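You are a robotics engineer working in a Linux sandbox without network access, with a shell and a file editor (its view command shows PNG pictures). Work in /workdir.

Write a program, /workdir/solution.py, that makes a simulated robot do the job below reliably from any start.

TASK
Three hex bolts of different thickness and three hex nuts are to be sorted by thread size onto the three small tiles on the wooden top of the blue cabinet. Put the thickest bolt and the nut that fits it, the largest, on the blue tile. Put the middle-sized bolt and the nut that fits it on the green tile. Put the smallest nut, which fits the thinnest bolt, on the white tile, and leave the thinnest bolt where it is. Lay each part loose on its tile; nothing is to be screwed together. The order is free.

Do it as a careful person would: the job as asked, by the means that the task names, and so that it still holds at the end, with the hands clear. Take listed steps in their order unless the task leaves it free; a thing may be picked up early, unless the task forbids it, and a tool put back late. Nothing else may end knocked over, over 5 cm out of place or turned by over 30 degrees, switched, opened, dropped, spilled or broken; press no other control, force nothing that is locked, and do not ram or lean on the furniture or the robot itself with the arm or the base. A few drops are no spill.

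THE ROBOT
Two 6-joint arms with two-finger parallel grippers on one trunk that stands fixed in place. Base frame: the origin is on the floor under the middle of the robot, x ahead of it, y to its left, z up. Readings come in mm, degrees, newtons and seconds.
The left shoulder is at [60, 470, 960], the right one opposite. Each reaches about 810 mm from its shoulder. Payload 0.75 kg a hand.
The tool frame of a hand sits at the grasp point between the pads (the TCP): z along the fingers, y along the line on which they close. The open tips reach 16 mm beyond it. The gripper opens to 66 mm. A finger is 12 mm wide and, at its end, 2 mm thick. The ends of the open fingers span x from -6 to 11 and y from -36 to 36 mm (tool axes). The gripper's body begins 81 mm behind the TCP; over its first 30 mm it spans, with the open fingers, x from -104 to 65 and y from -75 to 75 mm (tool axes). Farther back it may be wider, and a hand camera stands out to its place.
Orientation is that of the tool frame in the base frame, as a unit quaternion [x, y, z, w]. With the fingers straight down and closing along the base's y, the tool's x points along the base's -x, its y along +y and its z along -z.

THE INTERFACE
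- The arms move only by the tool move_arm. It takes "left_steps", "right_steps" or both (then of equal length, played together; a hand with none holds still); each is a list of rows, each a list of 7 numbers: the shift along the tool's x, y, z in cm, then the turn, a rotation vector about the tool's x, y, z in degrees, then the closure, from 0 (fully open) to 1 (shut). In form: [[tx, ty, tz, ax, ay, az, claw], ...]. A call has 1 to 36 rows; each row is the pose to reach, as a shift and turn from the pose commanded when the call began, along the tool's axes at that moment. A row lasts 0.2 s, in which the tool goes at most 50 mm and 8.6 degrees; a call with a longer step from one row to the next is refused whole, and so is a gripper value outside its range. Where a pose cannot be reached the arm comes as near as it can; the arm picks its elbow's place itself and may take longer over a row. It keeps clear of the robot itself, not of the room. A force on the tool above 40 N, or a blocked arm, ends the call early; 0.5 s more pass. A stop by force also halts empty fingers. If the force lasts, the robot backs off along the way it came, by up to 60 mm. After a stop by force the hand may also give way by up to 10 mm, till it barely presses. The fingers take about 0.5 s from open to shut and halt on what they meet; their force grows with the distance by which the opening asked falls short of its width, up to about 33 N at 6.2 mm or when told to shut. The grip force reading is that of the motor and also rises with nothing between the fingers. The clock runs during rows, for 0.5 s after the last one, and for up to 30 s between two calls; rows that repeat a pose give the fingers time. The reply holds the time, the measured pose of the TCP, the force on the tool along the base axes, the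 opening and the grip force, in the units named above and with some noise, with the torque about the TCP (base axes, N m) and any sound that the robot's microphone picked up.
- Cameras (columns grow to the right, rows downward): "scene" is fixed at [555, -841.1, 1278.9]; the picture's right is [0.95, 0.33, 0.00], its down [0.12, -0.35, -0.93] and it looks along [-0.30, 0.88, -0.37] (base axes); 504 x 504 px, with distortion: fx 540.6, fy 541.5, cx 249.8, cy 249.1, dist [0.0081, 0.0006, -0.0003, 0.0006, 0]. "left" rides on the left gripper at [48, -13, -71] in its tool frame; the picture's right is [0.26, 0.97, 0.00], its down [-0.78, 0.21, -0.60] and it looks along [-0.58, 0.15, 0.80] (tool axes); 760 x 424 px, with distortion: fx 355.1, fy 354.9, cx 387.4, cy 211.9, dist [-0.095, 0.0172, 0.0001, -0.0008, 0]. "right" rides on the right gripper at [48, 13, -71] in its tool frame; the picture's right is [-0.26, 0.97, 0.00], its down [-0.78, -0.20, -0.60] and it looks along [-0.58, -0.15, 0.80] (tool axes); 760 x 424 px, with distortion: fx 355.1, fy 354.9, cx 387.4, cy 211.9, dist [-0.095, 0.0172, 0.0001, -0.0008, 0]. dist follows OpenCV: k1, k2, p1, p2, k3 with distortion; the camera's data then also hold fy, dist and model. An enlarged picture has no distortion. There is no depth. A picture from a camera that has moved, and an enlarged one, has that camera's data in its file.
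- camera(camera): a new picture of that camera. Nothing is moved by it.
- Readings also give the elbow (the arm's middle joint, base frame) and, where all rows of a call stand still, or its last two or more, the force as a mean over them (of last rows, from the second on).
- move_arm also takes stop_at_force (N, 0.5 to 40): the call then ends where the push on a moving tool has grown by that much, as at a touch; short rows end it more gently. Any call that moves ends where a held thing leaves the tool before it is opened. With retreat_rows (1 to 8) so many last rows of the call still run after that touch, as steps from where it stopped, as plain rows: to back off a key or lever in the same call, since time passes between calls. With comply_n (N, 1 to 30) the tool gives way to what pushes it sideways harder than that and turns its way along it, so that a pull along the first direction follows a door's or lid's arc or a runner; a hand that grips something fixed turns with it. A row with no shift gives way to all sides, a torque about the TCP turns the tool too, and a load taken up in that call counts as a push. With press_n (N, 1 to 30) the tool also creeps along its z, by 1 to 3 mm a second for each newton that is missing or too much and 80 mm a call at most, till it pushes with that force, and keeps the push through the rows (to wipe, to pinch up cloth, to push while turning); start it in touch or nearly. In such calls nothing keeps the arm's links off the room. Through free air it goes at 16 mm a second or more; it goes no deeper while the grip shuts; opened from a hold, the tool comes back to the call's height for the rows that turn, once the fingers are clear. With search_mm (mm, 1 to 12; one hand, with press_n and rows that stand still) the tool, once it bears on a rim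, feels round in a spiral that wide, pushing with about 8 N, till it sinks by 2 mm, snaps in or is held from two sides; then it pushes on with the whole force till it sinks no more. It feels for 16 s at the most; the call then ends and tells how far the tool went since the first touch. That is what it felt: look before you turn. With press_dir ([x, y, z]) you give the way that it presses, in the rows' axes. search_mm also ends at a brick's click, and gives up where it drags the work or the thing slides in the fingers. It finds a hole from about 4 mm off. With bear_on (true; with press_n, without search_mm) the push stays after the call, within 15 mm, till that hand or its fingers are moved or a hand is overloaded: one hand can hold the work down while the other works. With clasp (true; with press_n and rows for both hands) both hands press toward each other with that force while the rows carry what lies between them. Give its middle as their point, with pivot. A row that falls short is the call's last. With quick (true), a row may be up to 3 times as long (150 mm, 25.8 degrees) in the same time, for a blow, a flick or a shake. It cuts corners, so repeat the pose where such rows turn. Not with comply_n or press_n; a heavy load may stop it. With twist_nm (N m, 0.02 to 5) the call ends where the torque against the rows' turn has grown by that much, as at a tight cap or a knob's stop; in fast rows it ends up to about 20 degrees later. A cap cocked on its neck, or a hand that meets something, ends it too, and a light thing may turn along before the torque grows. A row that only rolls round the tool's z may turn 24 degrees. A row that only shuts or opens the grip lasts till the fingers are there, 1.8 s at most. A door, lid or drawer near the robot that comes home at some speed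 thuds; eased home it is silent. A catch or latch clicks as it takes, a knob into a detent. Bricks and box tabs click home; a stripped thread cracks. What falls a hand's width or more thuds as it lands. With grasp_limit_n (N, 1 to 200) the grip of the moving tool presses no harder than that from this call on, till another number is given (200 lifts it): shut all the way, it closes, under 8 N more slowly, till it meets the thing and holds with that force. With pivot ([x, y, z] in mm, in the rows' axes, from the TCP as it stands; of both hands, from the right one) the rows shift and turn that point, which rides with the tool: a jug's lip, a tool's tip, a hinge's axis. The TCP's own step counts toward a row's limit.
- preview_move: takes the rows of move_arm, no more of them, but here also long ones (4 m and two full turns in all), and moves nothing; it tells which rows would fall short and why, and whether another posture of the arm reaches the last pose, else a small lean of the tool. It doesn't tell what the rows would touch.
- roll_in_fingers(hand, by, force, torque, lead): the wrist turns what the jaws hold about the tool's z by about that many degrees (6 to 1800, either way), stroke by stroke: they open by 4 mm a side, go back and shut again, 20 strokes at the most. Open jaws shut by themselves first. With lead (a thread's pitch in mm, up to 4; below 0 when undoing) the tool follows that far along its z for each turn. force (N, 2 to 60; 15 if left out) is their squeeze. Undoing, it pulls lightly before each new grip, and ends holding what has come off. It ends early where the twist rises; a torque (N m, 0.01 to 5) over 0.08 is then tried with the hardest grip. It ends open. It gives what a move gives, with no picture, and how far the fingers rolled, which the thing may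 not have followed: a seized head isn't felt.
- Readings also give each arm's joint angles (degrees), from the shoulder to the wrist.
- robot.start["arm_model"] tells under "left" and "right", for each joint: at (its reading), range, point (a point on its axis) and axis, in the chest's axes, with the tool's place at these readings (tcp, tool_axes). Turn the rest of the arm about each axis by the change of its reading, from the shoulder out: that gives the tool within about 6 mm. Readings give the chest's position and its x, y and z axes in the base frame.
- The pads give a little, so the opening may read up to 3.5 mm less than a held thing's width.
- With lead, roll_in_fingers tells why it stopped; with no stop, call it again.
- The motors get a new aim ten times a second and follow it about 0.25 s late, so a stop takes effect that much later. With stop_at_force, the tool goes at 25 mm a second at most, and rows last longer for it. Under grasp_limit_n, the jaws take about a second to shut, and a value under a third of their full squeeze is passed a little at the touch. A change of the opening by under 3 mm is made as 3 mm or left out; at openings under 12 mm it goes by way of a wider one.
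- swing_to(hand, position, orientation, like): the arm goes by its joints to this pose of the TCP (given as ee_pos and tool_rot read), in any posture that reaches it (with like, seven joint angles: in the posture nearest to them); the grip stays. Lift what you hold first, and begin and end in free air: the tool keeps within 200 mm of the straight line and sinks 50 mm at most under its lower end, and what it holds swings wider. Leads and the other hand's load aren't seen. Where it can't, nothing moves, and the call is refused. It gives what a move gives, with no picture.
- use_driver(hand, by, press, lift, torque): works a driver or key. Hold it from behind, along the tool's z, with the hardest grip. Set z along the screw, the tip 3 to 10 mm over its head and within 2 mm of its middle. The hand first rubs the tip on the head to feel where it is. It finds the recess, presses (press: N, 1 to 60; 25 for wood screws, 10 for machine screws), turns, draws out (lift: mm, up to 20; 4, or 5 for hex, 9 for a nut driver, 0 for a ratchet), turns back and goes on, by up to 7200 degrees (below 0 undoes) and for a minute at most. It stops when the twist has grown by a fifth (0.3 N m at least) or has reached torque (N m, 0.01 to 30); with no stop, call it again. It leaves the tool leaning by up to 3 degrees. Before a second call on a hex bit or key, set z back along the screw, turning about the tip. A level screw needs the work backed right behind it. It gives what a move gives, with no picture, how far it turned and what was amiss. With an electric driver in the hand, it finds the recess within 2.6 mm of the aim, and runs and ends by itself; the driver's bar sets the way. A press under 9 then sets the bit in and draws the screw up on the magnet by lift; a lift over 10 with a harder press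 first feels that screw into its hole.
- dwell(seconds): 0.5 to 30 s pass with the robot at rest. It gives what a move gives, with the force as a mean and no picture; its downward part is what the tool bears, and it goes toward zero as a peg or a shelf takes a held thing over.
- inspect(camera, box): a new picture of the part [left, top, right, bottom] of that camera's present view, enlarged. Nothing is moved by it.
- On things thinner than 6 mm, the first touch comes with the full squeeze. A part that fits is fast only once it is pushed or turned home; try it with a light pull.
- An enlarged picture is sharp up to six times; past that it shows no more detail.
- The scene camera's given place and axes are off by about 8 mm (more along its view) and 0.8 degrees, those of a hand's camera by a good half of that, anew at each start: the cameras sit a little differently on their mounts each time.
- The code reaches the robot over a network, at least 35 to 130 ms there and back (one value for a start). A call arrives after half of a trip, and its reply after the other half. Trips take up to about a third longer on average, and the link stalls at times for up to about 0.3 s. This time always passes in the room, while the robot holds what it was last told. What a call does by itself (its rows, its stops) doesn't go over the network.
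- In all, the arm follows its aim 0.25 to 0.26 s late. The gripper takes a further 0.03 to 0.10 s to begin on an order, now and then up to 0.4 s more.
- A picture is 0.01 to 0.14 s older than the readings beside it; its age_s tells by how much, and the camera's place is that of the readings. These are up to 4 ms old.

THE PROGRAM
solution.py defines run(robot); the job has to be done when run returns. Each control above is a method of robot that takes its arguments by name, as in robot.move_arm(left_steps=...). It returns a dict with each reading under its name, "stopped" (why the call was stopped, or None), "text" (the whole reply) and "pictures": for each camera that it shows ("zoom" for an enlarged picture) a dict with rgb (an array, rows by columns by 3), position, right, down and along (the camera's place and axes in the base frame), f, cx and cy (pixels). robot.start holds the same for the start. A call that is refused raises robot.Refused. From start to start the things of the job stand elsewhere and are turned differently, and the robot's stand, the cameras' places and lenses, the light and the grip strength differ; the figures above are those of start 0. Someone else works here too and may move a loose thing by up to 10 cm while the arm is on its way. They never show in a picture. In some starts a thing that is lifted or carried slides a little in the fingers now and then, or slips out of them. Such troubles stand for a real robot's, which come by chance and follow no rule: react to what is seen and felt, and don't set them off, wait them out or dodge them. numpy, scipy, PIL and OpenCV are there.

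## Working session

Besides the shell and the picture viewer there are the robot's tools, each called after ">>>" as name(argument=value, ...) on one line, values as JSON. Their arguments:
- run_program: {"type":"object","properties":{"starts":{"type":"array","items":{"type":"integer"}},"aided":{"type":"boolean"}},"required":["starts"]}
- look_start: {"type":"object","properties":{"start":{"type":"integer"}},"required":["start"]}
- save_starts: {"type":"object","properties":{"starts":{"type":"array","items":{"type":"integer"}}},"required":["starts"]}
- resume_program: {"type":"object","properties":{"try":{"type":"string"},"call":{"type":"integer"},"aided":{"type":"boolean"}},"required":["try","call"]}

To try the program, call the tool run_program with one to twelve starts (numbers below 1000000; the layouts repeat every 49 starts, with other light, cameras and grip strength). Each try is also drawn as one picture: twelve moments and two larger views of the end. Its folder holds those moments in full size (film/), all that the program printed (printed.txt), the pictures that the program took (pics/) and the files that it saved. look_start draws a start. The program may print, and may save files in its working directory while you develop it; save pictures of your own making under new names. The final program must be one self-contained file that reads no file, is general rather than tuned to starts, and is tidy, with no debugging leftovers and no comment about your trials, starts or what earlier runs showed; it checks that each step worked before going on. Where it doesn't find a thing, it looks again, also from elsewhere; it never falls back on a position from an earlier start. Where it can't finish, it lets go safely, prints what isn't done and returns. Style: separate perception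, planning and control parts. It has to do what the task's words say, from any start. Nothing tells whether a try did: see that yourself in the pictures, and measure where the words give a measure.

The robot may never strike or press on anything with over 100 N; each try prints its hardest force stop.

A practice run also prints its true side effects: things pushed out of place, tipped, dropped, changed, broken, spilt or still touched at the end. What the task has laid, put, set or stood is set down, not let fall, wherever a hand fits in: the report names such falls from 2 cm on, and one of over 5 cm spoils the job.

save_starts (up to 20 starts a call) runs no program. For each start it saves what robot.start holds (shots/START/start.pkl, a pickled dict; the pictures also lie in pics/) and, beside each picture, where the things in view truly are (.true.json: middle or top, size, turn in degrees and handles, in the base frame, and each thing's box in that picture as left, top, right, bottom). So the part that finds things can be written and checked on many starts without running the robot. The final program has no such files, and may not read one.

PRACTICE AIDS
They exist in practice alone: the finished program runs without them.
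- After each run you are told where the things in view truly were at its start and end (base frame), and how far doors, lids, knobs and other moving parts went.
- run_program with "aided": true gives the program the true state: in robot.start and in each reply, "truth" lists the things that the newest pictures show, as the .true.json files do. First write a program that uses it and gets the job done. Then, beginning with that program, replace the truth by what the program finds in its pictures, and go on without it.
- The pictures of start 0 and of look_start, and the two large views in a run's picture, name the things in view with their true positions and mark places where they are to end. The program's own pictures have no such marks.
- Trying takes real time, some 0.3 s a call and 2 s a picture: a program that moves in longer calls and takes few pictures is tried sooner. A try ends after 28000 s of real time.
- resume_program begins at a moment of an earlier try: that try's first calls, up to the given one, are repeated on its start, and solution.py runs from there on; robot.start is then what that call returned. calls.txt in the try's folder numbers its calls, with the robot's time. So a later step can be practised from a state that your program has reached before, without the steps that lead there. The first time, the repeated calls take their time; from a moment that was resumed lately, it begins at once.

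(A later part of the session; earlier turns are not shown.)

>>> run_program(starts=[20,21,22,23,24,25,26,27,28,29,30,31])

```text
start 20: the program ran to its end; ended at 666 s after 426 calls; force stops 0; side effects: none; picture: runs/023_start20/film.png
truly, at the start (base frame, mm): size ten hex bolt middle [376.0, 133.0, 896.0], turned -11.0 degrees; wall tile middle [523.0, 146.0, 892.0], turned -81.0 degrees; size ten hex nut middle [446.0, 61.0, 892.0], turned 136.0 degrees; size eight hex bolt middle [368.0, -109.0, 894.0], turned -124.0 degrees; wall tile middle [483.0, -269.0, 892.0], turned -87.0 degrees; size eight hex nut middle [337.0, -168.0, 891.0], turned 133.0 degrees; size six hex nut middle [467.0, -36.0, 891.0], turned 58.0 degrees; wall tile middle [590.0, -24.0, 892.0], turned -26.0 degrees; tiling case right catch middle [471.0, 362.0, 986.0], turned to 0.0 degrees (shut 0.0, open 100.0); size six hex bolt middle [604.0, -30.0, 901.0], turned -116.0 degrees; top blue drawer middle [448.0, -77.0, 741.0], slid to 0.0 (shut 0.0, open 425.0)
truly, at the end (base frame, mm): size ten hex bolt middle [522.0, 150.0, 904.0], turned -60.0 degrees; wall tile middle [523.0, 146.0, 892.0], turned -81.0 degrees; size ten hex nut middle [540.0, 103.0, 900.0], turned 84.0 degrees; size eight hex bolt middle [485.0, -271.0, 902.0], turned -95.0 degrees; wall tile middle [483.0, -269.0, 892.0], turned -87.0 degrees; size eight hex nut middle [480.0, -225.0, 899.0], turned -177.0 degrees; size six hex nut middle [553.0, -14.0, 899.0], turned 77.0 degrees; wall tile middle [589.0, -23.0, 892.0], turned -26.0 degrees; tiling case right catch middle [471.0, 362.0, 986.0], turned to 0.0 degrees (shut 0.0, open 100.0); tiling case lid middle [610.0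, 505.0, 1007.0], turned to -0.0 degrees (shut 0.0, open 100.0); tiling case middle [588.0, 498.0, 933.0], turned -86.0 degrees
truly, parts that move: tiling case right catch turns from 0 (shut) to 100 (open) degrees: 0 at the start, 0 to 0 on the way, 0 at the end; top blue drawer slides from 0 (shut) to 425 (open) mm: 0 at the start, 0 to 0 on the way, 0 at the end; tiling case lid turns from 0 (shut) to 100 (open) degrees: -0 at the start, -0 to -0 on the way, -0 at the end; spray bottle trigger turns from 0 (shut) to 20 (open) degrees: -0 at the start, -0 to -0 on the way, -0 at the end

start 21: the program ran to its end; ended at 438 s after 236 calls; force stops 0; side effects: none; picture: runs/023_start21/film.png
truly, at the start (base frame, mm): size ten hex bolt middle [430.0, 164.0, 896.0], turned 22.0 degrees; wall tile middle [647.0, 186.0, 892.0], turned -67.0 degrees; size ten hex nut middle [494.0, 111.0, 892.0], turned -30.0 degrees; size eight hex bolt middle [493.0, -127.0, 894.0], turned 54.0 degrees; wall tile middle [606.0, -144.0, 892.0], turned 39.0 degrees; size eight hex nut middle [486.0, -176.0, 891.0], turned 52.0 degrees; size six hex nut middle [453.0, -23.0, 891.0], turned -150.0 degrees; wall tile middle [589.0, 21.0, 892.0], turned -154.0 degrees; tiling case right catch middle [480.0, 362.0, 986.0], turned to 0.0 degrees (shut 0.0, open 100.0); size six hex bolt middle [576.0, 14.0, 901.0], turned 116.0 degrees; top blue drawer middle [448.0, -77.0, 741.0], slid to 0.0 (shut 0.0, open 425.0)
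truly, at the end (base frame, mm): size ten hex bolt middle [644.0, 180.0, 904.0], turned -9.0 degrees; wall tile middle [647.0, 186.0, 892.0], turned -67.0 degrees; size ten hex nut middle [630.0, 222.0, 900.0], turned 53.0 degrees; size eight hex bolt middle [613.0, -138.0, 902.0], turned 35.0 degrees; wall tile middle [606.0, -144.0, 892.0], turned 39.0 degrees; size eight hex nut middle [572.0, -170.0, 899.0], turned 4.0 degrees; size six hex nut middle [556.0, 0.0, 899.0], turned -164.0 degrees; wall tile middle [589.0, 21.0, 892.0], turned -154.0 degrees; tiling case right catch middle [480.0, 362.0, 986.0], turned to 0.0 degrees (shut 0.0, open 100.0); tiling case lid middle [619.0, 505.0, 1007.0], turned to -0.0 degrees (shut 0.0, open 100.0); tiling case middle [597.0, 498.0, 933.0], turned -86.0 degrees
truly, parts that move: tiling case right catch turns from 0 (shut) to 100 (open) degrees: 0 at the start, 0 to 0 on the way, 0 at the end; top blue drawer slides from 0 (shut) to 425 (open) mm: 0 at the start, 0 to 0 on the way, 0 at the end; tiling case left catch turns from 0 (shut) to 100 (open) degrees: 0 at the start, 0 to 0 on the way, 0 at the end; tiling case lid turns from 0 (shut) to 100 (open) degrees: -0 at the start, -0 to -0 on the way, -0 at the end; middle blue drawer slides from 0 (shut) to 425 (open) mm: 0 at the start, 0 to 0 on the way, 0 at the end; spray bottle trigger turns from 0 (shut) to 20 (open) degrees: -0 at the start, -0 to -0 on the way, -0 at the end
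M8 bolt: it lies well off its charted place; looking again.

start 22: the program ran to its end; ended at 339 s after 199 calls; force stops 0; side effects: none; picture: runs/023_start22/film.png
truly, at the start (base frame, mm): size ten hex bolt middle [370.0, 173.0, 896.0], turned 19.0 degrees; wall tile middle [525.0, 192.0, 892.0], turned -149.0 degrees; size ten hex nut middle [424.0, 69.0, 892.0], turned 22.0 degrees; size eight hex bolt middle [343.0, -58.0, 894.0], turned 148.0 degrees; wall tile middle [502.0, -147.0, 892.0], turned 14.0 degrees; size eight hex nut middle [397.0, -198.0, 891.0], turned 179.0 degrees; size six hex nut middle [391.0, 31.0, 891.0], turned -28.0 degrees; wall tile middle [565.0, 6.0, 892.0], turned 156.0 degrees; tiling case right catch middle [422.0, 362.0, 986.0], turned to 0.0 degrees (shut 0.0, open 100.0); size six hex bolt middle [551.0, 12.0, 901.0], turned 66.0 degrees; top blue drawer middle [448.0, -77.0, 741.0], slid to 0.0 (shut 0.0, open 425.0)
truly, at the end (base frame, mm): size ten hex bolt middle [503.0, 182.0, 904.0], turned 15.0 degrees; wall tile middle [525.0, 193.0, 892.0], turned -150.0 degrees; size ten hex nut middle [549.0, 212.0, 900.0], turned 33.0 degrees; size eight hex bolt middle [479.0, -153.0, 902.0], turned -158.0 degrees; wall tile middle [502.0, -147.0, 892.0], turned 14.0 degrees; size eight hex nut middle [535.0, -139.0, 899.0], turned 171.0 degrees; size six hex nut middle [517.0, 27.0, 899.0], turned 4.0 degrees; wall tile middle [565.0, 6.0, 892.0], turned 156.0 degrees; tiling case right catch middle [422.0, 362.0, 986.0], turned to 0.0 degrees (shut 0.0, open 100.0); tiling case lid middle [561.0, 505.0, 1007.0], turned to -0.0 degrees (shut 0.0, open 100.0); tiling case middle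 [539.0, 498.0, 933.0], turned -86.0 degrees
truly, parts that move: tiling case right catch turns from 0 (shut) to 100 (open) degrees: 0 at the start, 0 to 0 on the way, 0 at the end; top blue drawer slides from 0 (shut) to 425 (open) mm: 0 at the start, 0 to 0 on the way, 0 at the end; tiling case lid turns from 0 (shut) to 100 (open) degrees: -0 at the start, -0 to -0 on the way, -0 at the end; middle blue drawer slides from 0 (shut) to 425 (open) mm: 0 at the start, 0 to 0 on the way, 0 at the end

start 23: the program ran to its end; ended at 526 s after 379 calls; force stops 0; side effects: none; picture: runs/023_start23/film.png
truly, at the start (base frame, mm): size ten hex bolt middle [352.0, 304.0, 896.0], turned -90.0 degrees; wall tile middle [512.0, 356.0, 892.0], turned 163.0 degrees; size ten hex nut middle [312.0, 255.0, 892.0], turned 84.0 degrees; size eight hex bolt middle [391.0, 93.0, 894.0], turned -76.0 degrees; wall tile middle [489.0, -2.0, 892.0], turned -8.0 degrees; size eight hex nut middle [287.0, 74.0, 891.0], turned -88.0 degrees; size six hex nut middle [335.0, 145.0, 891.0], turned -114.0 degrees; wall tile middle [492.0, 204.0, 892.0], turned -170.0 degrees; tiling case right catch middle [389.0, 542.0, 986.0], turned to 0.0 degrees (shut 0.0, open 100.0); size six hex bolt middle [477.0, 201.0, 901.0], turned 100.0 degrees; spray bottle trigger middle [700.0, 416.0, 1113.0], turned to -0.0 degrees (shut 0.0, open 20.0); tiling case lid middle [528.0, 685.0, 1007.0], turned to -0.0 degrees (shut 0.0, open 100.0); spray bottle middle [700.0, 380.0, 1023.0], turned -90.0 degrees
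truly, at the end (base frame, mm): size ten hex bolt middle [500.0, 358.0, 904.0], turned -106.0 degrees; wall tile middle [511.0, 354.0, 892.0], turned 163.0 degrees; size ten hex nut middle [552.0, 340.0, 900.0], turned 120.0 degrees; size eight hex bolt middle [465.0, 6.0, 902.0], turned -33.0 degrees; wall tile middle [489.0, -2.0, 892.0], turned -8.0 degrees; size eight hex nut middle [533.0, -11.0, 899.0], turned -75.0 degrees; size six hex nut middle [523.0, 206.0, 899.0], turned -119.0 degrees; wall tile middle [491.0, 203.0, 892.0], turned -170.0 degrees; tiling case right catch middle [389.0, 542.0, 986.0], turned to 0.0 degrees (shut 0.0, open 100.0); tiling case left catch middle [371.0, 797.0, 986.0], turned to 0.0 degrees (shut 0.0, open 100.0); tiling case lid middle [528.0, 685.0, 1007.0], turned to -0.0 degrees (shut 0.0, open 100.0); tiling case middle [506.0, 678.0, 933.0], turned -86.0 degrees
truly, parts that move: tiling case right catch turns from 0 (shut) to 100 (open) degrees: 0 at the start, 0 to 0 on the way, 0 at the end; spray bottle trigger turns from 0 (shut) to 20 (open) degrees: -0 at the start, -0 to -0 on the way, -0 at the end; tiling case lid turns from 0 (shut) to 100 (open) degrees: -0 at the start, -0 to -0 on the way, -0 at the end; tiling case left catch turns from 0 (shut) to 100 (open) degrees: 0 at the start, 0 to 0 on the way, 0 at the end; top blue drawer slides from 0 (shut) to 425 (open) mm: 0 at the start, 0 to 0 on the way, 0 at the end; middle blue drawer slides from 0 (shut) to 425 (open) mm: 0 at the start, 0 to 0 on the way, 0 at the end

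start 24: the program ran to its end; ended at 357 s after 196 calls; force stops 0; side effects: none; picture: runs/023_start24/film.png
truly, at the start (base frame, mm): size ten hex bolt middle [395.0, 281.0, 896.0], turned 148.0 degrees; wall tile middle [570.0, 281.0, 892.0], turned 77.0 degrees; size ten hex nut middle [369.0, 198.0, 892.0], turned -167.0 degrees; size eight hex bolt middle [330.0, 31.0, 894.0], turned 92.0 degrees; wall tile middle [491.0, -13.0, 892.0], turned -159.0 degrees; size eight hex nut middle [353.0, -28.0, 891.0], turned -80.0 degrees; size six hex nut middle [435.0, 169.0, 891.0], turned -92.0 degrees; wall tile middle [460.0, 99.0, 892.0], turned 0.0 degrees; tiling case right catch middle [389.0, 461.0, 986.0], turned to 0.0 degrees (shut 0.0, open 100.0); size six hex bolt middle [475.0, 99.0, 901.0], turned -90.0 degrees; tiling case lid middle [528.0, 604.0, 1007.0], turned to -0.0 degrees (shut 0.0, open 100.0); tiling case middle [506.0, 597.0, 933.0], turned -86.0 degrees; spray bottle middle [700.0, 298.0, 1023.0], turned -90.0 degrees; top blue drawer middle [448.0, -27.0, 741.0], slid to 0.0 (shut 0.0, open 425.0); tiling case left catch middle [371.0, 716.0, 986.0], turned to 0.0 degrees (shut 0.0, open 100.0)
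truly, at the end (base frame, mm): size ten hex bolt middle [564.0, 246.0, 904.0], turned 113.0 degrees; wall tile middle [568.0, 281.0, 892.0], turned 78.0 degrees; size ten hex nut middle [565.0, 301.0, 900.0], turned 117.0 degrees; size eight hex bolt middle [457.0, -28.0, 902.0], turned 48.0 degrees; wall tile middle [489.0, -14.0, 892.0], turned -159.0 degrees; size eight hex nut middle [507.0, 2.0, 899.0], turned -89.0 degrees; size six hex nut middle [416.0, 99.0, 899.0], turned -76.0 degrees; wall tile middle [460.0, 99.0, 892.0], turned 0.0 degrees; tiling case left catch middle [371.0, 716.0, 986.0], turned to 0.0 degrees (shut 0.0, open 100.0); tiling case right catch middle [389.0, 461.0, 986.0], turned to 0.0 degrees (shut 0.0, open 100.0); tiling case lid middle [528.0, 604.0, 1007.0], turned to -0.0 degrees (shut 0.0, open 100.0); tiling case middle [506.0, 597.0, 933.0], turned -86.0 degrees
truly, parts that move: tiling case right catch turns from 0 (shut) to 100 (open) degrees: 0 at the start, 0 to 0 on the way, 0 at the end; tiling case lid turns from 0 (shut) to 100 (open) degrees: -0 at the start, -0 to -0 on the way, -0 at the end; top blue drawer slides from 0 (shut) to 425 (open) mm: 0 at the start, 0 to 0 on the way, 0 at the end; tiling case left catch turns from 0 (shut) to 100 (open) degrees: 0 at the start, 0 to 0 on the way, 0 at the end; middle blue drawer slides from 0 (shut) to 425 (open) mm: 0 at the start, 0 to 0 on the way, 0 at the end

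start 25: the program ran to its end; ended at 403 s after 214 calls; force stops 0; side effects: none; picture: runs/023_start25/film.png
truly, at the start (base frame, mm): size ten hex bolt middle [322.0, 246.0, 896.0], turned 9.0 degrees; wall tile middle [485.0, 303.0, 892.0], turned -151.0 degrees; size ten hex nut middle [338.0, 209.0, 892.0], turned -76.0 degrees; size eight hex bolt middle [293.0, 36.0, 894.0], turned 97.0 degrees; wall tile middle [453.0, -77.0, 892.0], turned 76.0 degrees; size eight hex nut middle [350.0, -93.0, 891.0], turned -48.0 degrees; size six hex nut middle [342.0, 78.0, 891.0], turned -82.0 degrees; wall tile middle [513.0, 112.0, 892.0], turned -130.0 degrees; tiling case right catch middle [389.0, 465.0, 986.0], turned to 0.0 degrees (shut 0.0, open 100.0); size six hex bolt middle [504.0, 100.0, 901.0], turned 140.0 degrees; spray bottle middle [700.0, 302.0, 1023.0], turned -90.0 degrees; top blue drawer middle [448.0, -77.0, 741.0], slid to 0.0 (shut 0.0, open 425.0); tiling case lid middle [528.0, 608.0, 1007.0], turned to -0.0 degrees (shut 0.0, open 100.0); tiling case middle [506.0, 601.0, 933.0], turned -86.0 degrees
truly, at the end (base frame, mm): size ten hex bolt middle [461.0, 292.0, 904.0], turned 10.0 degrees; wall tile middle [485.0, 303.0, 892.0], turned -151.0 degrees; size ten hex nut middle [510.0, 319.0, 900.0], turned -103.0 degrees; size eight hex bolt middle [460.0, -55.0, 902.0], turned 67.0 degrees; wall tile middle [453.0, -77.0, 892.0], turned 76.0 degrees; size eight hex nut middle [445.0, -106.0, 899.0], turned -40.0 degrees; size six hex nut middle [533.0, 136.0, 899.0], turned -62.0 degrees; wall tile middle [513.0, 112.0, 892.0], turned -130.0 degrees; tiling case right catch middle [389.0, 465.0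, 986.0], turned to 0.0 degrees (shut 0.0, open 100.0); tiling case lid middle [528.0, 608.0, 1007.0], turned to -0.0 degrees (shut 0.0, open 100.0); tiling case middle [506.0, 601.0, 933.0], turned -86.0 degrees
truly, parts that move: tiling case right catch turns from 0 (shut) to 100 (open) degrees: 0 at the start, 0 to 0 on the way, 0 at the end; top blue drawer slides from 0 (shut) to 425 (open) mm: 0 at the start, 0 to 0 on the way, 0 at the end; tiling case lid turns from 0 (shut) to 100 (open) degrees: -0 at the start, -0 to -0 on the way, -0 at the end; middle blue drawer slides from 0 (shut) to 425 (open) mm: 0 at the start, 0 to 0 on the way, 0 at the end
M8 bolt: it lies well off its charted place; looking again.

start 26: the program ran to its end; ended at 356 s after 200 calls; force stops 0; side effects: none; picture: runs/023_start26/film.png
truly, at the start (base frame, mm): size ten hex bolt middle [279.0, 30.0, 896.0], turned -124.0 degrees; wall tile middle [503.0, -1.0, 892.0], turned -88.0 degrees; size ten hex nut middle [285.0, -134.0, 892.0], turned 47.0 degrees; size eight hex bolt middle [331.0, -274.0, 894.0], turned -160.0 degrees; wall tile middle [466.0, -310.0, 892.0], turned -176.0 degrees; size eight hex nut middle [272.0, -315.0, 891.0], turned -94.0 degrees; size six hex nut middle [284.0, -207.0, 891.0], turned 130.0 degrees; wall tile middle [418.0, -168.0, 892.0], turned 88.0 degrees; tiling case right catch middle [389.0, 181.0, 986.0], turned to 0.0 degrees (shut 0.0, open 100.0); size six hex bolt middle [418.0, -153.0, 901.0], turned -2.0 degrees; top blue drawer middle [448.0, -77.0, 741.0], slid to 0.0 (shut 0.0, open 425.0); tiling case lid middle [528.0, 324.0, 1007.0], turned to -0.0 degrees (shut 0.0, open 100.0);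 tiling case middle [506.0, 317.0, 933.0], turned -86.0 degrees; spray bottle middle [700.0, 19.0, 1023.0], turned -90.0 degrees; tiling case left catch middle [371.0, 436.0, 986.0], turned to 0.0 degrees (shut 0.0, open 100.0)
truly, at the end (base frame, mm): size ten hex bolt middle [508.0, -34.0, 904.0], turned -119.0 degrees; wall tile middle [503.0, -1.0, 892.0], turned -88.0 degrees; size ten hex nut middle [503.0, 32.0, 900.0], turned 19.0 degrees; size eight hex bolt middle [443.0, -312.0, 902.0], turned -171.0 degrees; wall tile middle [466.0, -310.0, 892.0], turned -176.0 degrees; size eight hex nut middle [510.0, -308.0, 899.0], turned -83.0 degrees; size six hex nut middle [414.0, -200.0, 899.0], turned 130.0 degrees; wall tile middle [418.0, -168.0, 892.0], turned 88.0 degrees; tiling case left catch middle [371.0, 436.0, 986.0], turned to 0.0 degrees (shut 0.0, open 100.0); tiling case lid middle [528.0, 324.0, 1007.0], turned to -0.0 degrees (shut 0.0, open 100.0); tiling case middle [506.0, 317.0, 933.0], turned -86.0 degrees; tiling case right catch middle [389.0, 181.0, 986.0], turned to 0.0 degrees (shut 0.0, open 100.0)
truly, parts that move: tiling case right catch turns from 0 (shut) to 100 (open) degrees: 0 at the start, 0 to 0 on the way, 0 at the end; top blue drawer slides from 0 (shut) to 425 (open) mm: 0 at the start, 0 to 0 on the way, 0 at the end; tiling case lid turns from 0 (shut) to 100 (open) degrees: -0 at the start, -0 to -0 on the way, -0 at the end; tiling case left catch turns from 0 (shut) to 100 (open) degrees: 0 at the start, 0 to 0 on the way, 0 at the end; middle blue drawer slides from 0 (shut) to 425 (open) mm: 0 at the start, 0 to 0 on the way, 0 at the end

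start 27: the program ran to its end; ended at 407 s after 215 calls; force stops 0; side effects: none; picture: runs/023_start27/film.png
truly, at the start (base frame, mm): size ten hex bolt middle [300.0, 444.0, 896.0], turned 12.0 degrees; wall tile middle [457.0, 399.0, 892.0], turned -24.0 degrees; size ten hex nut middle [281.0, 317.0, 892.0], turned -26.0 degrees; size eight hex bolt middle [273.0, 155.0, 894.0], turned -125.0 degrees; wall tile middle [387.0, 49.0, 892.0], turned -2.0 degrees; size eight hex nut middle [328.0, 136.0, 891.0], turned 158.0 degrees; size six hex nut middle [302.0, 265.0, 891.0], turned 100.0 degrees; wall tile middle [454.0, 209.0, 892.0], turned 39.0 degrees; tiling case right catch middle [389.0, 630.0, 986.0], turned to 0.0 degrees (shut 0.0, open 100.0); size six hex bolt middle [465.0, 219.0, 901.0], turned -51.0 degrees; spray bottle trigger middle [700.0, 504.0, 1113.0], turned to -0.0 degrees (shut 0.0, open 20.0)
truly, at the end (base frame, mm): size ten hex bolt middle [435.0, 409.0, 904.0], turned -24.0 degrees; wall tile middle [457.0, 399.0, 892.0], turned -24.0 degrees; size ten hex nut middle [485.0, 386.0, 900.0], turned -28.0 degrees; size eight hex bolt middle [361.0, 50.0, 902.0], turned -9.0 degrees; wall tile middle [387.0, 51.0, 892.0], turned -3.0 degrees; size eight hex nut middle [419.0, 48.0, 899.0], turned 175.0 degrees; size six hex nut middle [428.0, 188.0, 899.0], turned 84.0 degrees; wall tile middle [454.0, 209.0, 892.0], turned 39.0 degrees; tiling case right catch middle [389.0, 630.0, 986.0], turned to 0.0 degrees (shut 0.0, open 100.0); tiling case lid middle [528.0, 773.0, 1007.0], turned to -0.0 degrees (shut 0.0, open 100.0); tiling case middle [506.0, 766.0, 933.0], turned -86.0 degrees
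truly, parts that move: tiling case right catch turns from 0 (shut) to 100 (open) degrees: 0 at the start, 0 to 0 on the way, 0 at the end; spray bottle trigger turns from 0 (shut) to 20 (open) degrees: -0 at the start, -0 to -0 on the way, -0 at the end; tiling case left catch turns from 0 (shut) to 100 (open) degrees: 0 at the start, 0 to 0 on the way, 0 at the end; tiling case lid turns from 0 (shut) to 100 (open) degrees: -0 at the start, -0 to -0 on the way, -0 at the end; top blue drawer slides from 0 (shut) to 425 (open) mm: 0 at the start, 0 to 0 on the way, 0 at the end; middle blue drawer slides from 0 (shut) to 425 (open) mm: 0 at the start, 0 to 0 on the way, 0 at the end

start 28: the program ran to its end; ended at 949 s after 523 calls; force stops 0; side effects: none; picture: runs/023_start28/film.png
truly, at the start (base frame, mm): size ten hex bolt middle [411.0, 103.0, 896.0], turned 124.0 degrees; wall tile middle [565.0, 169.0, 892.0], turned 17.0 degrees; size ten hex nut middle [455.0, 68.0, 892.0], turned -128.0 degrees; size eight hex bolt middle [526.0, -5.0, 894.0], turned -126.0 degrees; wall tile middle [612.0, -171.0, 892.0], turned -74.0 degrees; size eight hex nut middle [472.0, -43.0, 891.0], turned -110.0 degrees; size six hex nut middle [477.0, 30.0, 891.0], turned 76.0 degrees; wall tile middle [678.0, 18.0, 892.0], turned 139.0 degrees; tiling case left catch middle [493.0, 617.0, 986.0], turned to 0.0 degrees (shut 0.0, open 100.0); tiling case lid middle [650.0, 505.0, 1007.0], turned to -0.0 degrees (shut 0.0, open 100.0); tiling case right catch middle [511.0, 362.0, 986.0], turned to 0.0 degrees (shut 0.0, open 100.0); tiling case middle [628.0, 498.0, 933.0], turned -86.0 degrees; top blue drawer middle [498.0, -77.0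, 741.0], slid to 0.0 (shut 0.0, open 425.0)
truly, at the end (base frame, mm): size ten hex bolt middle [546.0, 163.0, 904.0], turned 176.0 degrees; wall tile middle [565.0, 169.0, 892.0], turned 17.0 degrees; size ten hex nut middle [605.0, 190.0, 900.0], turned -88.0 degrees; size eight hex bolt middle [618.0, -179.0, 902.0], turned -162.0 degrees; wall tile middle [612.0, -171.0, 892.0], turned -74.0 degrees; size eight hex nut middle [590.0, -131.0, 899.0], turned -115.0 degrees; size six hex nut middle [631.0, 47.0, 899.0], turned 113.0 degrees; wall tile middle [678.0, 18.0, 892.0], turned 139.0 degrees; tiling case right catch middle [511.0, 362.0, 986.0], turned to 0.0 degrees (shut 0.0, open 100.0); tiling case lid middle [650.0, 505.0, 1007.0], turned to -0.0 degrees (shut 0.0, open 100.0); tiling case middle [628.0, 498.0, 933.0], turned -86.0 degrees
truly, parts that move: tiling case left catch turns from 0 (shut) to 100 (open) degrees: 0 at the start, 0 to 0 on the way, 0 at the end; tiling case lid turns from 0 (shut) to 100 (open) degrees: -0 at the start, -0 to -0 on the way, -0 at the end; tiling case right catch turns from 0 (shut) to 100 (open) degrees: 0 at the start, 0 to 0 on the way, 0 at the end; top blue drawer slides from 0 (shut) to 425 (open) mm: 0 at the start, 0 to 0 on the way, 0 at the end; spray bottle trigger turns from 0 (shut) to 20 (open) degrees: -0 at the start, -0 to -0 on the way, -0 at the end
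M10 bolt: it lies well off its charted place; looking again.
M10 nut: it lies well off its charted place; looking again.

start 29: the program ran to its end; ended at 481 s after 304 calls; force stops 0; side effects: none; picture: runs/023_start29/film.png
truly, at the start (base frame, mm): size ten hex bolt middle [333.0, -67.0, 896.0], turned 43.0 degrees; wall tile middle [477.0, 39.0, 892.0], turned -126.0 degrees; size ten hex nut middle [409.0, -89.0, 892.0], turned 107.0 degrees; size eight hex bolt middle [388.0, -206.0, 894.0], turned 124.0 degrees; wall tile middle [460.0, -311.0, 892.0], turned 0.0 degrees; size eight hex nut middle [263.0, -262.0, 891.0], turned -170.0 degrees; size six hex nut middle [327.0, -163.0, 891.0], turned 24.0 degrees; wall tile middle [481.0, -185.0, 892.0], turned 89.0 degrees; tiling case right catch middle [389.0, 211.0, 986.0], turned to 0.0 degrees (shut 0.0, open 100.0); size six hex bolt middle [481.0, -170.0, 901.0], turned -1.0 degrees; top blue drawer middle [448.0, -77.0, 741.0], slid to 0.0 (shut 0.0, open 425.0); tiling case lid middle [528.0, 354.0, 1007.0], turned to -0.0 degrees (shut 0.0, open 100.0); spray bottle middle [700.0, 49.0, 1023.0], turned -90.0 degrees; tiling case middle [506.0, 347.0, 933.0], turned -86.0 degrees
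truly, at the end (base frame, mm): size ten hex bolt middle [463.0, 20.0, 904.0], turned 50.0 degrees; wall tile middle [477.0, 39.0, 892.0], turned -126.0 degrees; size ten hex nut middle [497.0, 67.0, 900.0], turned 140.0 degrees; size eight hex bolt middle [474.0, -310.0, 902.0], turned 6.0 degrees; wall tile middle [460.0, -312.0, 892.0], turned 0.0 degrees; size eight hex nut middle [415.0, -302.0, 899.0], turned 146.0 degrees; size six hex nut middle [481.0, -216.0, 899.0], turned 1.0 degrees; wall tile middle [481.0, -185.0, 892.0], turned 89.0 degrees; tiling case left catch middle [371.0, 466.0, 986.0], turned to 0.0 degrees (shut 0.0, open 100.0); tiling case lid middle [528.0, 354.0, 1007.0], turned to -0.0 degrees (shut 0.0, open 100.0); tiling case middle [506.0, 347.0, 933.0], turned -86.0 degrees; tiling case right catch middle [389.0, 211.0, 986.0], turned to 0.0 degrees (shut 0.0, open 100.0)
truly, parts that move: tiling case right catch turns from 0 (shut) to 100 (open) degrees: 0 at the start, 0 to 0 on the way, 0 at the end; top blue drawer slides from 0 (shut) to 425 (open) mm: 0 at the start, 0 to 0 on the way, 0 at the end; tiling case lid turns from 0 (shut) to 100 (open) degrees: -0 at the start, -0 to -0 on the way, -0 at the end; tiling case left catch turns from 0 (shut) to 100 (open) degrees: 0 at the start, 0 to 0 on the way, 0 at the end

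start 30: the program ran to its end; ended at 353 s after 202 calls; force stops 0; side effects: none; picture: runs/023_start30/film.png
truly, at the start (base frame, mm): size ten hex bolt middle [362.0, 288.0, 896.0], turned 49.0 degrees; wall tile middle [550.0, 196.0, 892.0], turned 39.0 degrees; size ten hex nut middle [412.0, 157.0, 892.0], turned 62.0 degrees; size eight hex bolt middle [312.0, 9.0, 894.0], turned -143.0 degrees; wall tile middle [430.0, -88.0, 892.0], turned 158.0 degrees; size eight hex nut middle [321.0, -43.0, 891.0], turned 60.0 degrees; size six hex nut middle [353.0, 41.0, 891.0], turned 118.0 degrees; wall tile middle [505.0, 45.0, 892.0], turned 167.0 degrees; tiling case right catch middle [377.0, 412.0, 986.0], turned to 0.0 degrees (shut 0.0, open 100.0); size six hex bolt middle [490.0, 48.0, 901.0], turned 77.0 degrees; tiling case lid middle [516.0, 555.0, 1007.0], turned to -0.0 degrees (shut 0.0, open 100.0); spray bottle middle [688.0, 251.0, 1023.0], turned -90.0 degrees; top blue drawer middle [498.0, -27.0, 741.0], slid to 0.0 (shut 0.0, open 425.0); tiling case middle [494.0, 548.0, 933.0], turned -86.0 degrees
truly, at the end (base frame, mm): size ten hex bolt middle [532.0, 180.0, 904.0], turned 28.0 degrees; wall tile middle [550.0, 196.0, 892.0], turned 39.0 degrees; size ten hex nut middle [581.0, 223.0, 900.0], turned 50.0 degrees; size eight hex bolt middle [441.0, -90.0, 902.0], turned -178.0 degrees; wall tile middle [430.0, -88.0, 892.0], turned 158.0 degrees; size eight hex nut middle [384.0, -71.0, 899.0], turned 98.0 degrees; size six hex nut middle [460.0, 55.0, 899.0], turned 135.0 degrees; wall tile middle [505.0, 45.0, 892.0], turned 167.0 degrees; tiling case right catch middle [377.0, 412.0, 986.0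], turned to 0.0 degrees (shut 0.0, open 100.0); tiling case lid middle [516.0, 555.0, 1007.0], turned to -0.0 degrees (shut 0.0, open 100.0); tiling case middle [494.0, 548.0, 933.0], turned -86.0 degrees
truly, parts that move: tiling case right catch turns from 0 (shut) to 100 (open) degrees: 0 at the start, 0 to 0 on the way, 0 at the end; tiling case lid turns from 0 (shut) to 100 (open) degrees: -0 at the start, -0 to -0 on the way, -0 at the end; top blue drawer slides from 0 (shut) to 425 (open) mm: 0 at the start, 0 to 0 on the way, 0 at the end; middle blue drawer slides from 0 (shut) to 425 (open) mm: 0 at the start, 0 to 0 on the way, 0 at the end

start 31: the program ran to its end; ended at 351 s after 197 calls; force stops 0; side effects: none; picture: runs/023_start31/film.png
truly, at the start (base frame, mm): size ten hex bolt middle [305.0, 338.0, 896.0], turned -122.0 degrees; wall tile middle [458.0, 389.0, 892.0], turned 147.0 degrees; size ten hex nut middle [301.0, 256.0, 892.0], turned -48.0 degrees; size eight hex bolt middle [269.0, 62.0, 894.0], turned 129.0 degrees; wall tile middle [470.0, 17.0, 892.0], turned 153.0 degrees; size eight hex nut middle [340.0, -29.0, 891.0], turned 155.0 degrees; wall tile middle [433.0, 202.0, 892.0], turned 82.0 degrees; tiling case right catch middle [389.0, 561.0, 986.0], turned to 0.0 degrees (shut 0.0, open 100.0); size six hex bolt middle [435.0, 217.0, 901.0], turned -8.0 degrees; tiling case lid middle [528.0, 704.0, 1007.0], turned to -0.0 degrees (shut 0.0, open 100.0); tiling case middle [506.0, 697.0, 933.0], turned -86.0 degrees; spray bottle middle [700.0, 399.0, 1023.0], turned -90.0 degrees
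truly, at the end (base frame, mm): size ten hex bolt middle [476.0, 377.0, 904.0], turned 151.0 degrees; wall tile middle [458.0, 388.0, 892.0], turned 147.0 degrees; size ten hex nut middle [416.0, 404.0, 900.0], turned -57.0 degrees; size eight hex bolt middle [448.0, 24.0, 902.0], turned 130.0 degrees; wall tile middle [470.0, 17.0, 892.0], turned 153.0 degrees; size eight hex nut middle [495.0, -6.0, 899.0], turned 148.0 degrees; size six hex nut middle [427.0, 163.0, 899.0], turned -71.0 degrees; wall tile middle [433.0, 202.0, 892.0], turned 82.0 degrees; tiling case right catch middle [389.0, 561.0, 986.0], turned to 0.0 degrees (shut 0.0, open 100.0); tiling case lid middle [528.0, 704.0, 1007.0], turned to -0.0 degrees (shut 0.0, open 100.0); tiling case middle [506.0, 697.0, 933.0], turned -86.0 degrees
truly, parts that move: tiling case right catch turns from 0 (shut) to 100 (open) degrees: 0 at the start, 0 to 0 on the way, 0 at the end; tiling case lid turns from 0 (shut) to 100 (open) degrees: -0 at the start, -0 to -0 on the way, -0 at the end; top blue drawer slides from 0 (shut) to 425 (open) mm: 0 at the start, 0 to 0 on the way, 0 at the end; middle blue drawer slides from 0 (shut) to 425 (open) mm: 0 at the start, 0 to 0 on the way, 0 at the end
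```

```bash
cd /workdir && md5sum solution.py dev/core.py && wc -l solution.py && ls runs | tail -15 && ls runs/023_start28 | head
```

```text
3e9f7daf401e7e67f64db1d4c271719b  solution.py
3e9f7daf401e7e67f64db1d4c271719b  dev/core.py
1662 solution.py
022_start16
022_start19800
022_start5301
023_start20
023_start21
023_start22
023_start23
023_start24
023_start25
023_start26
023_start27
023_start28
023_start29
023_start30
023_start31
calls.txt
film
film.png
pics
printed.txt
solution.py
```

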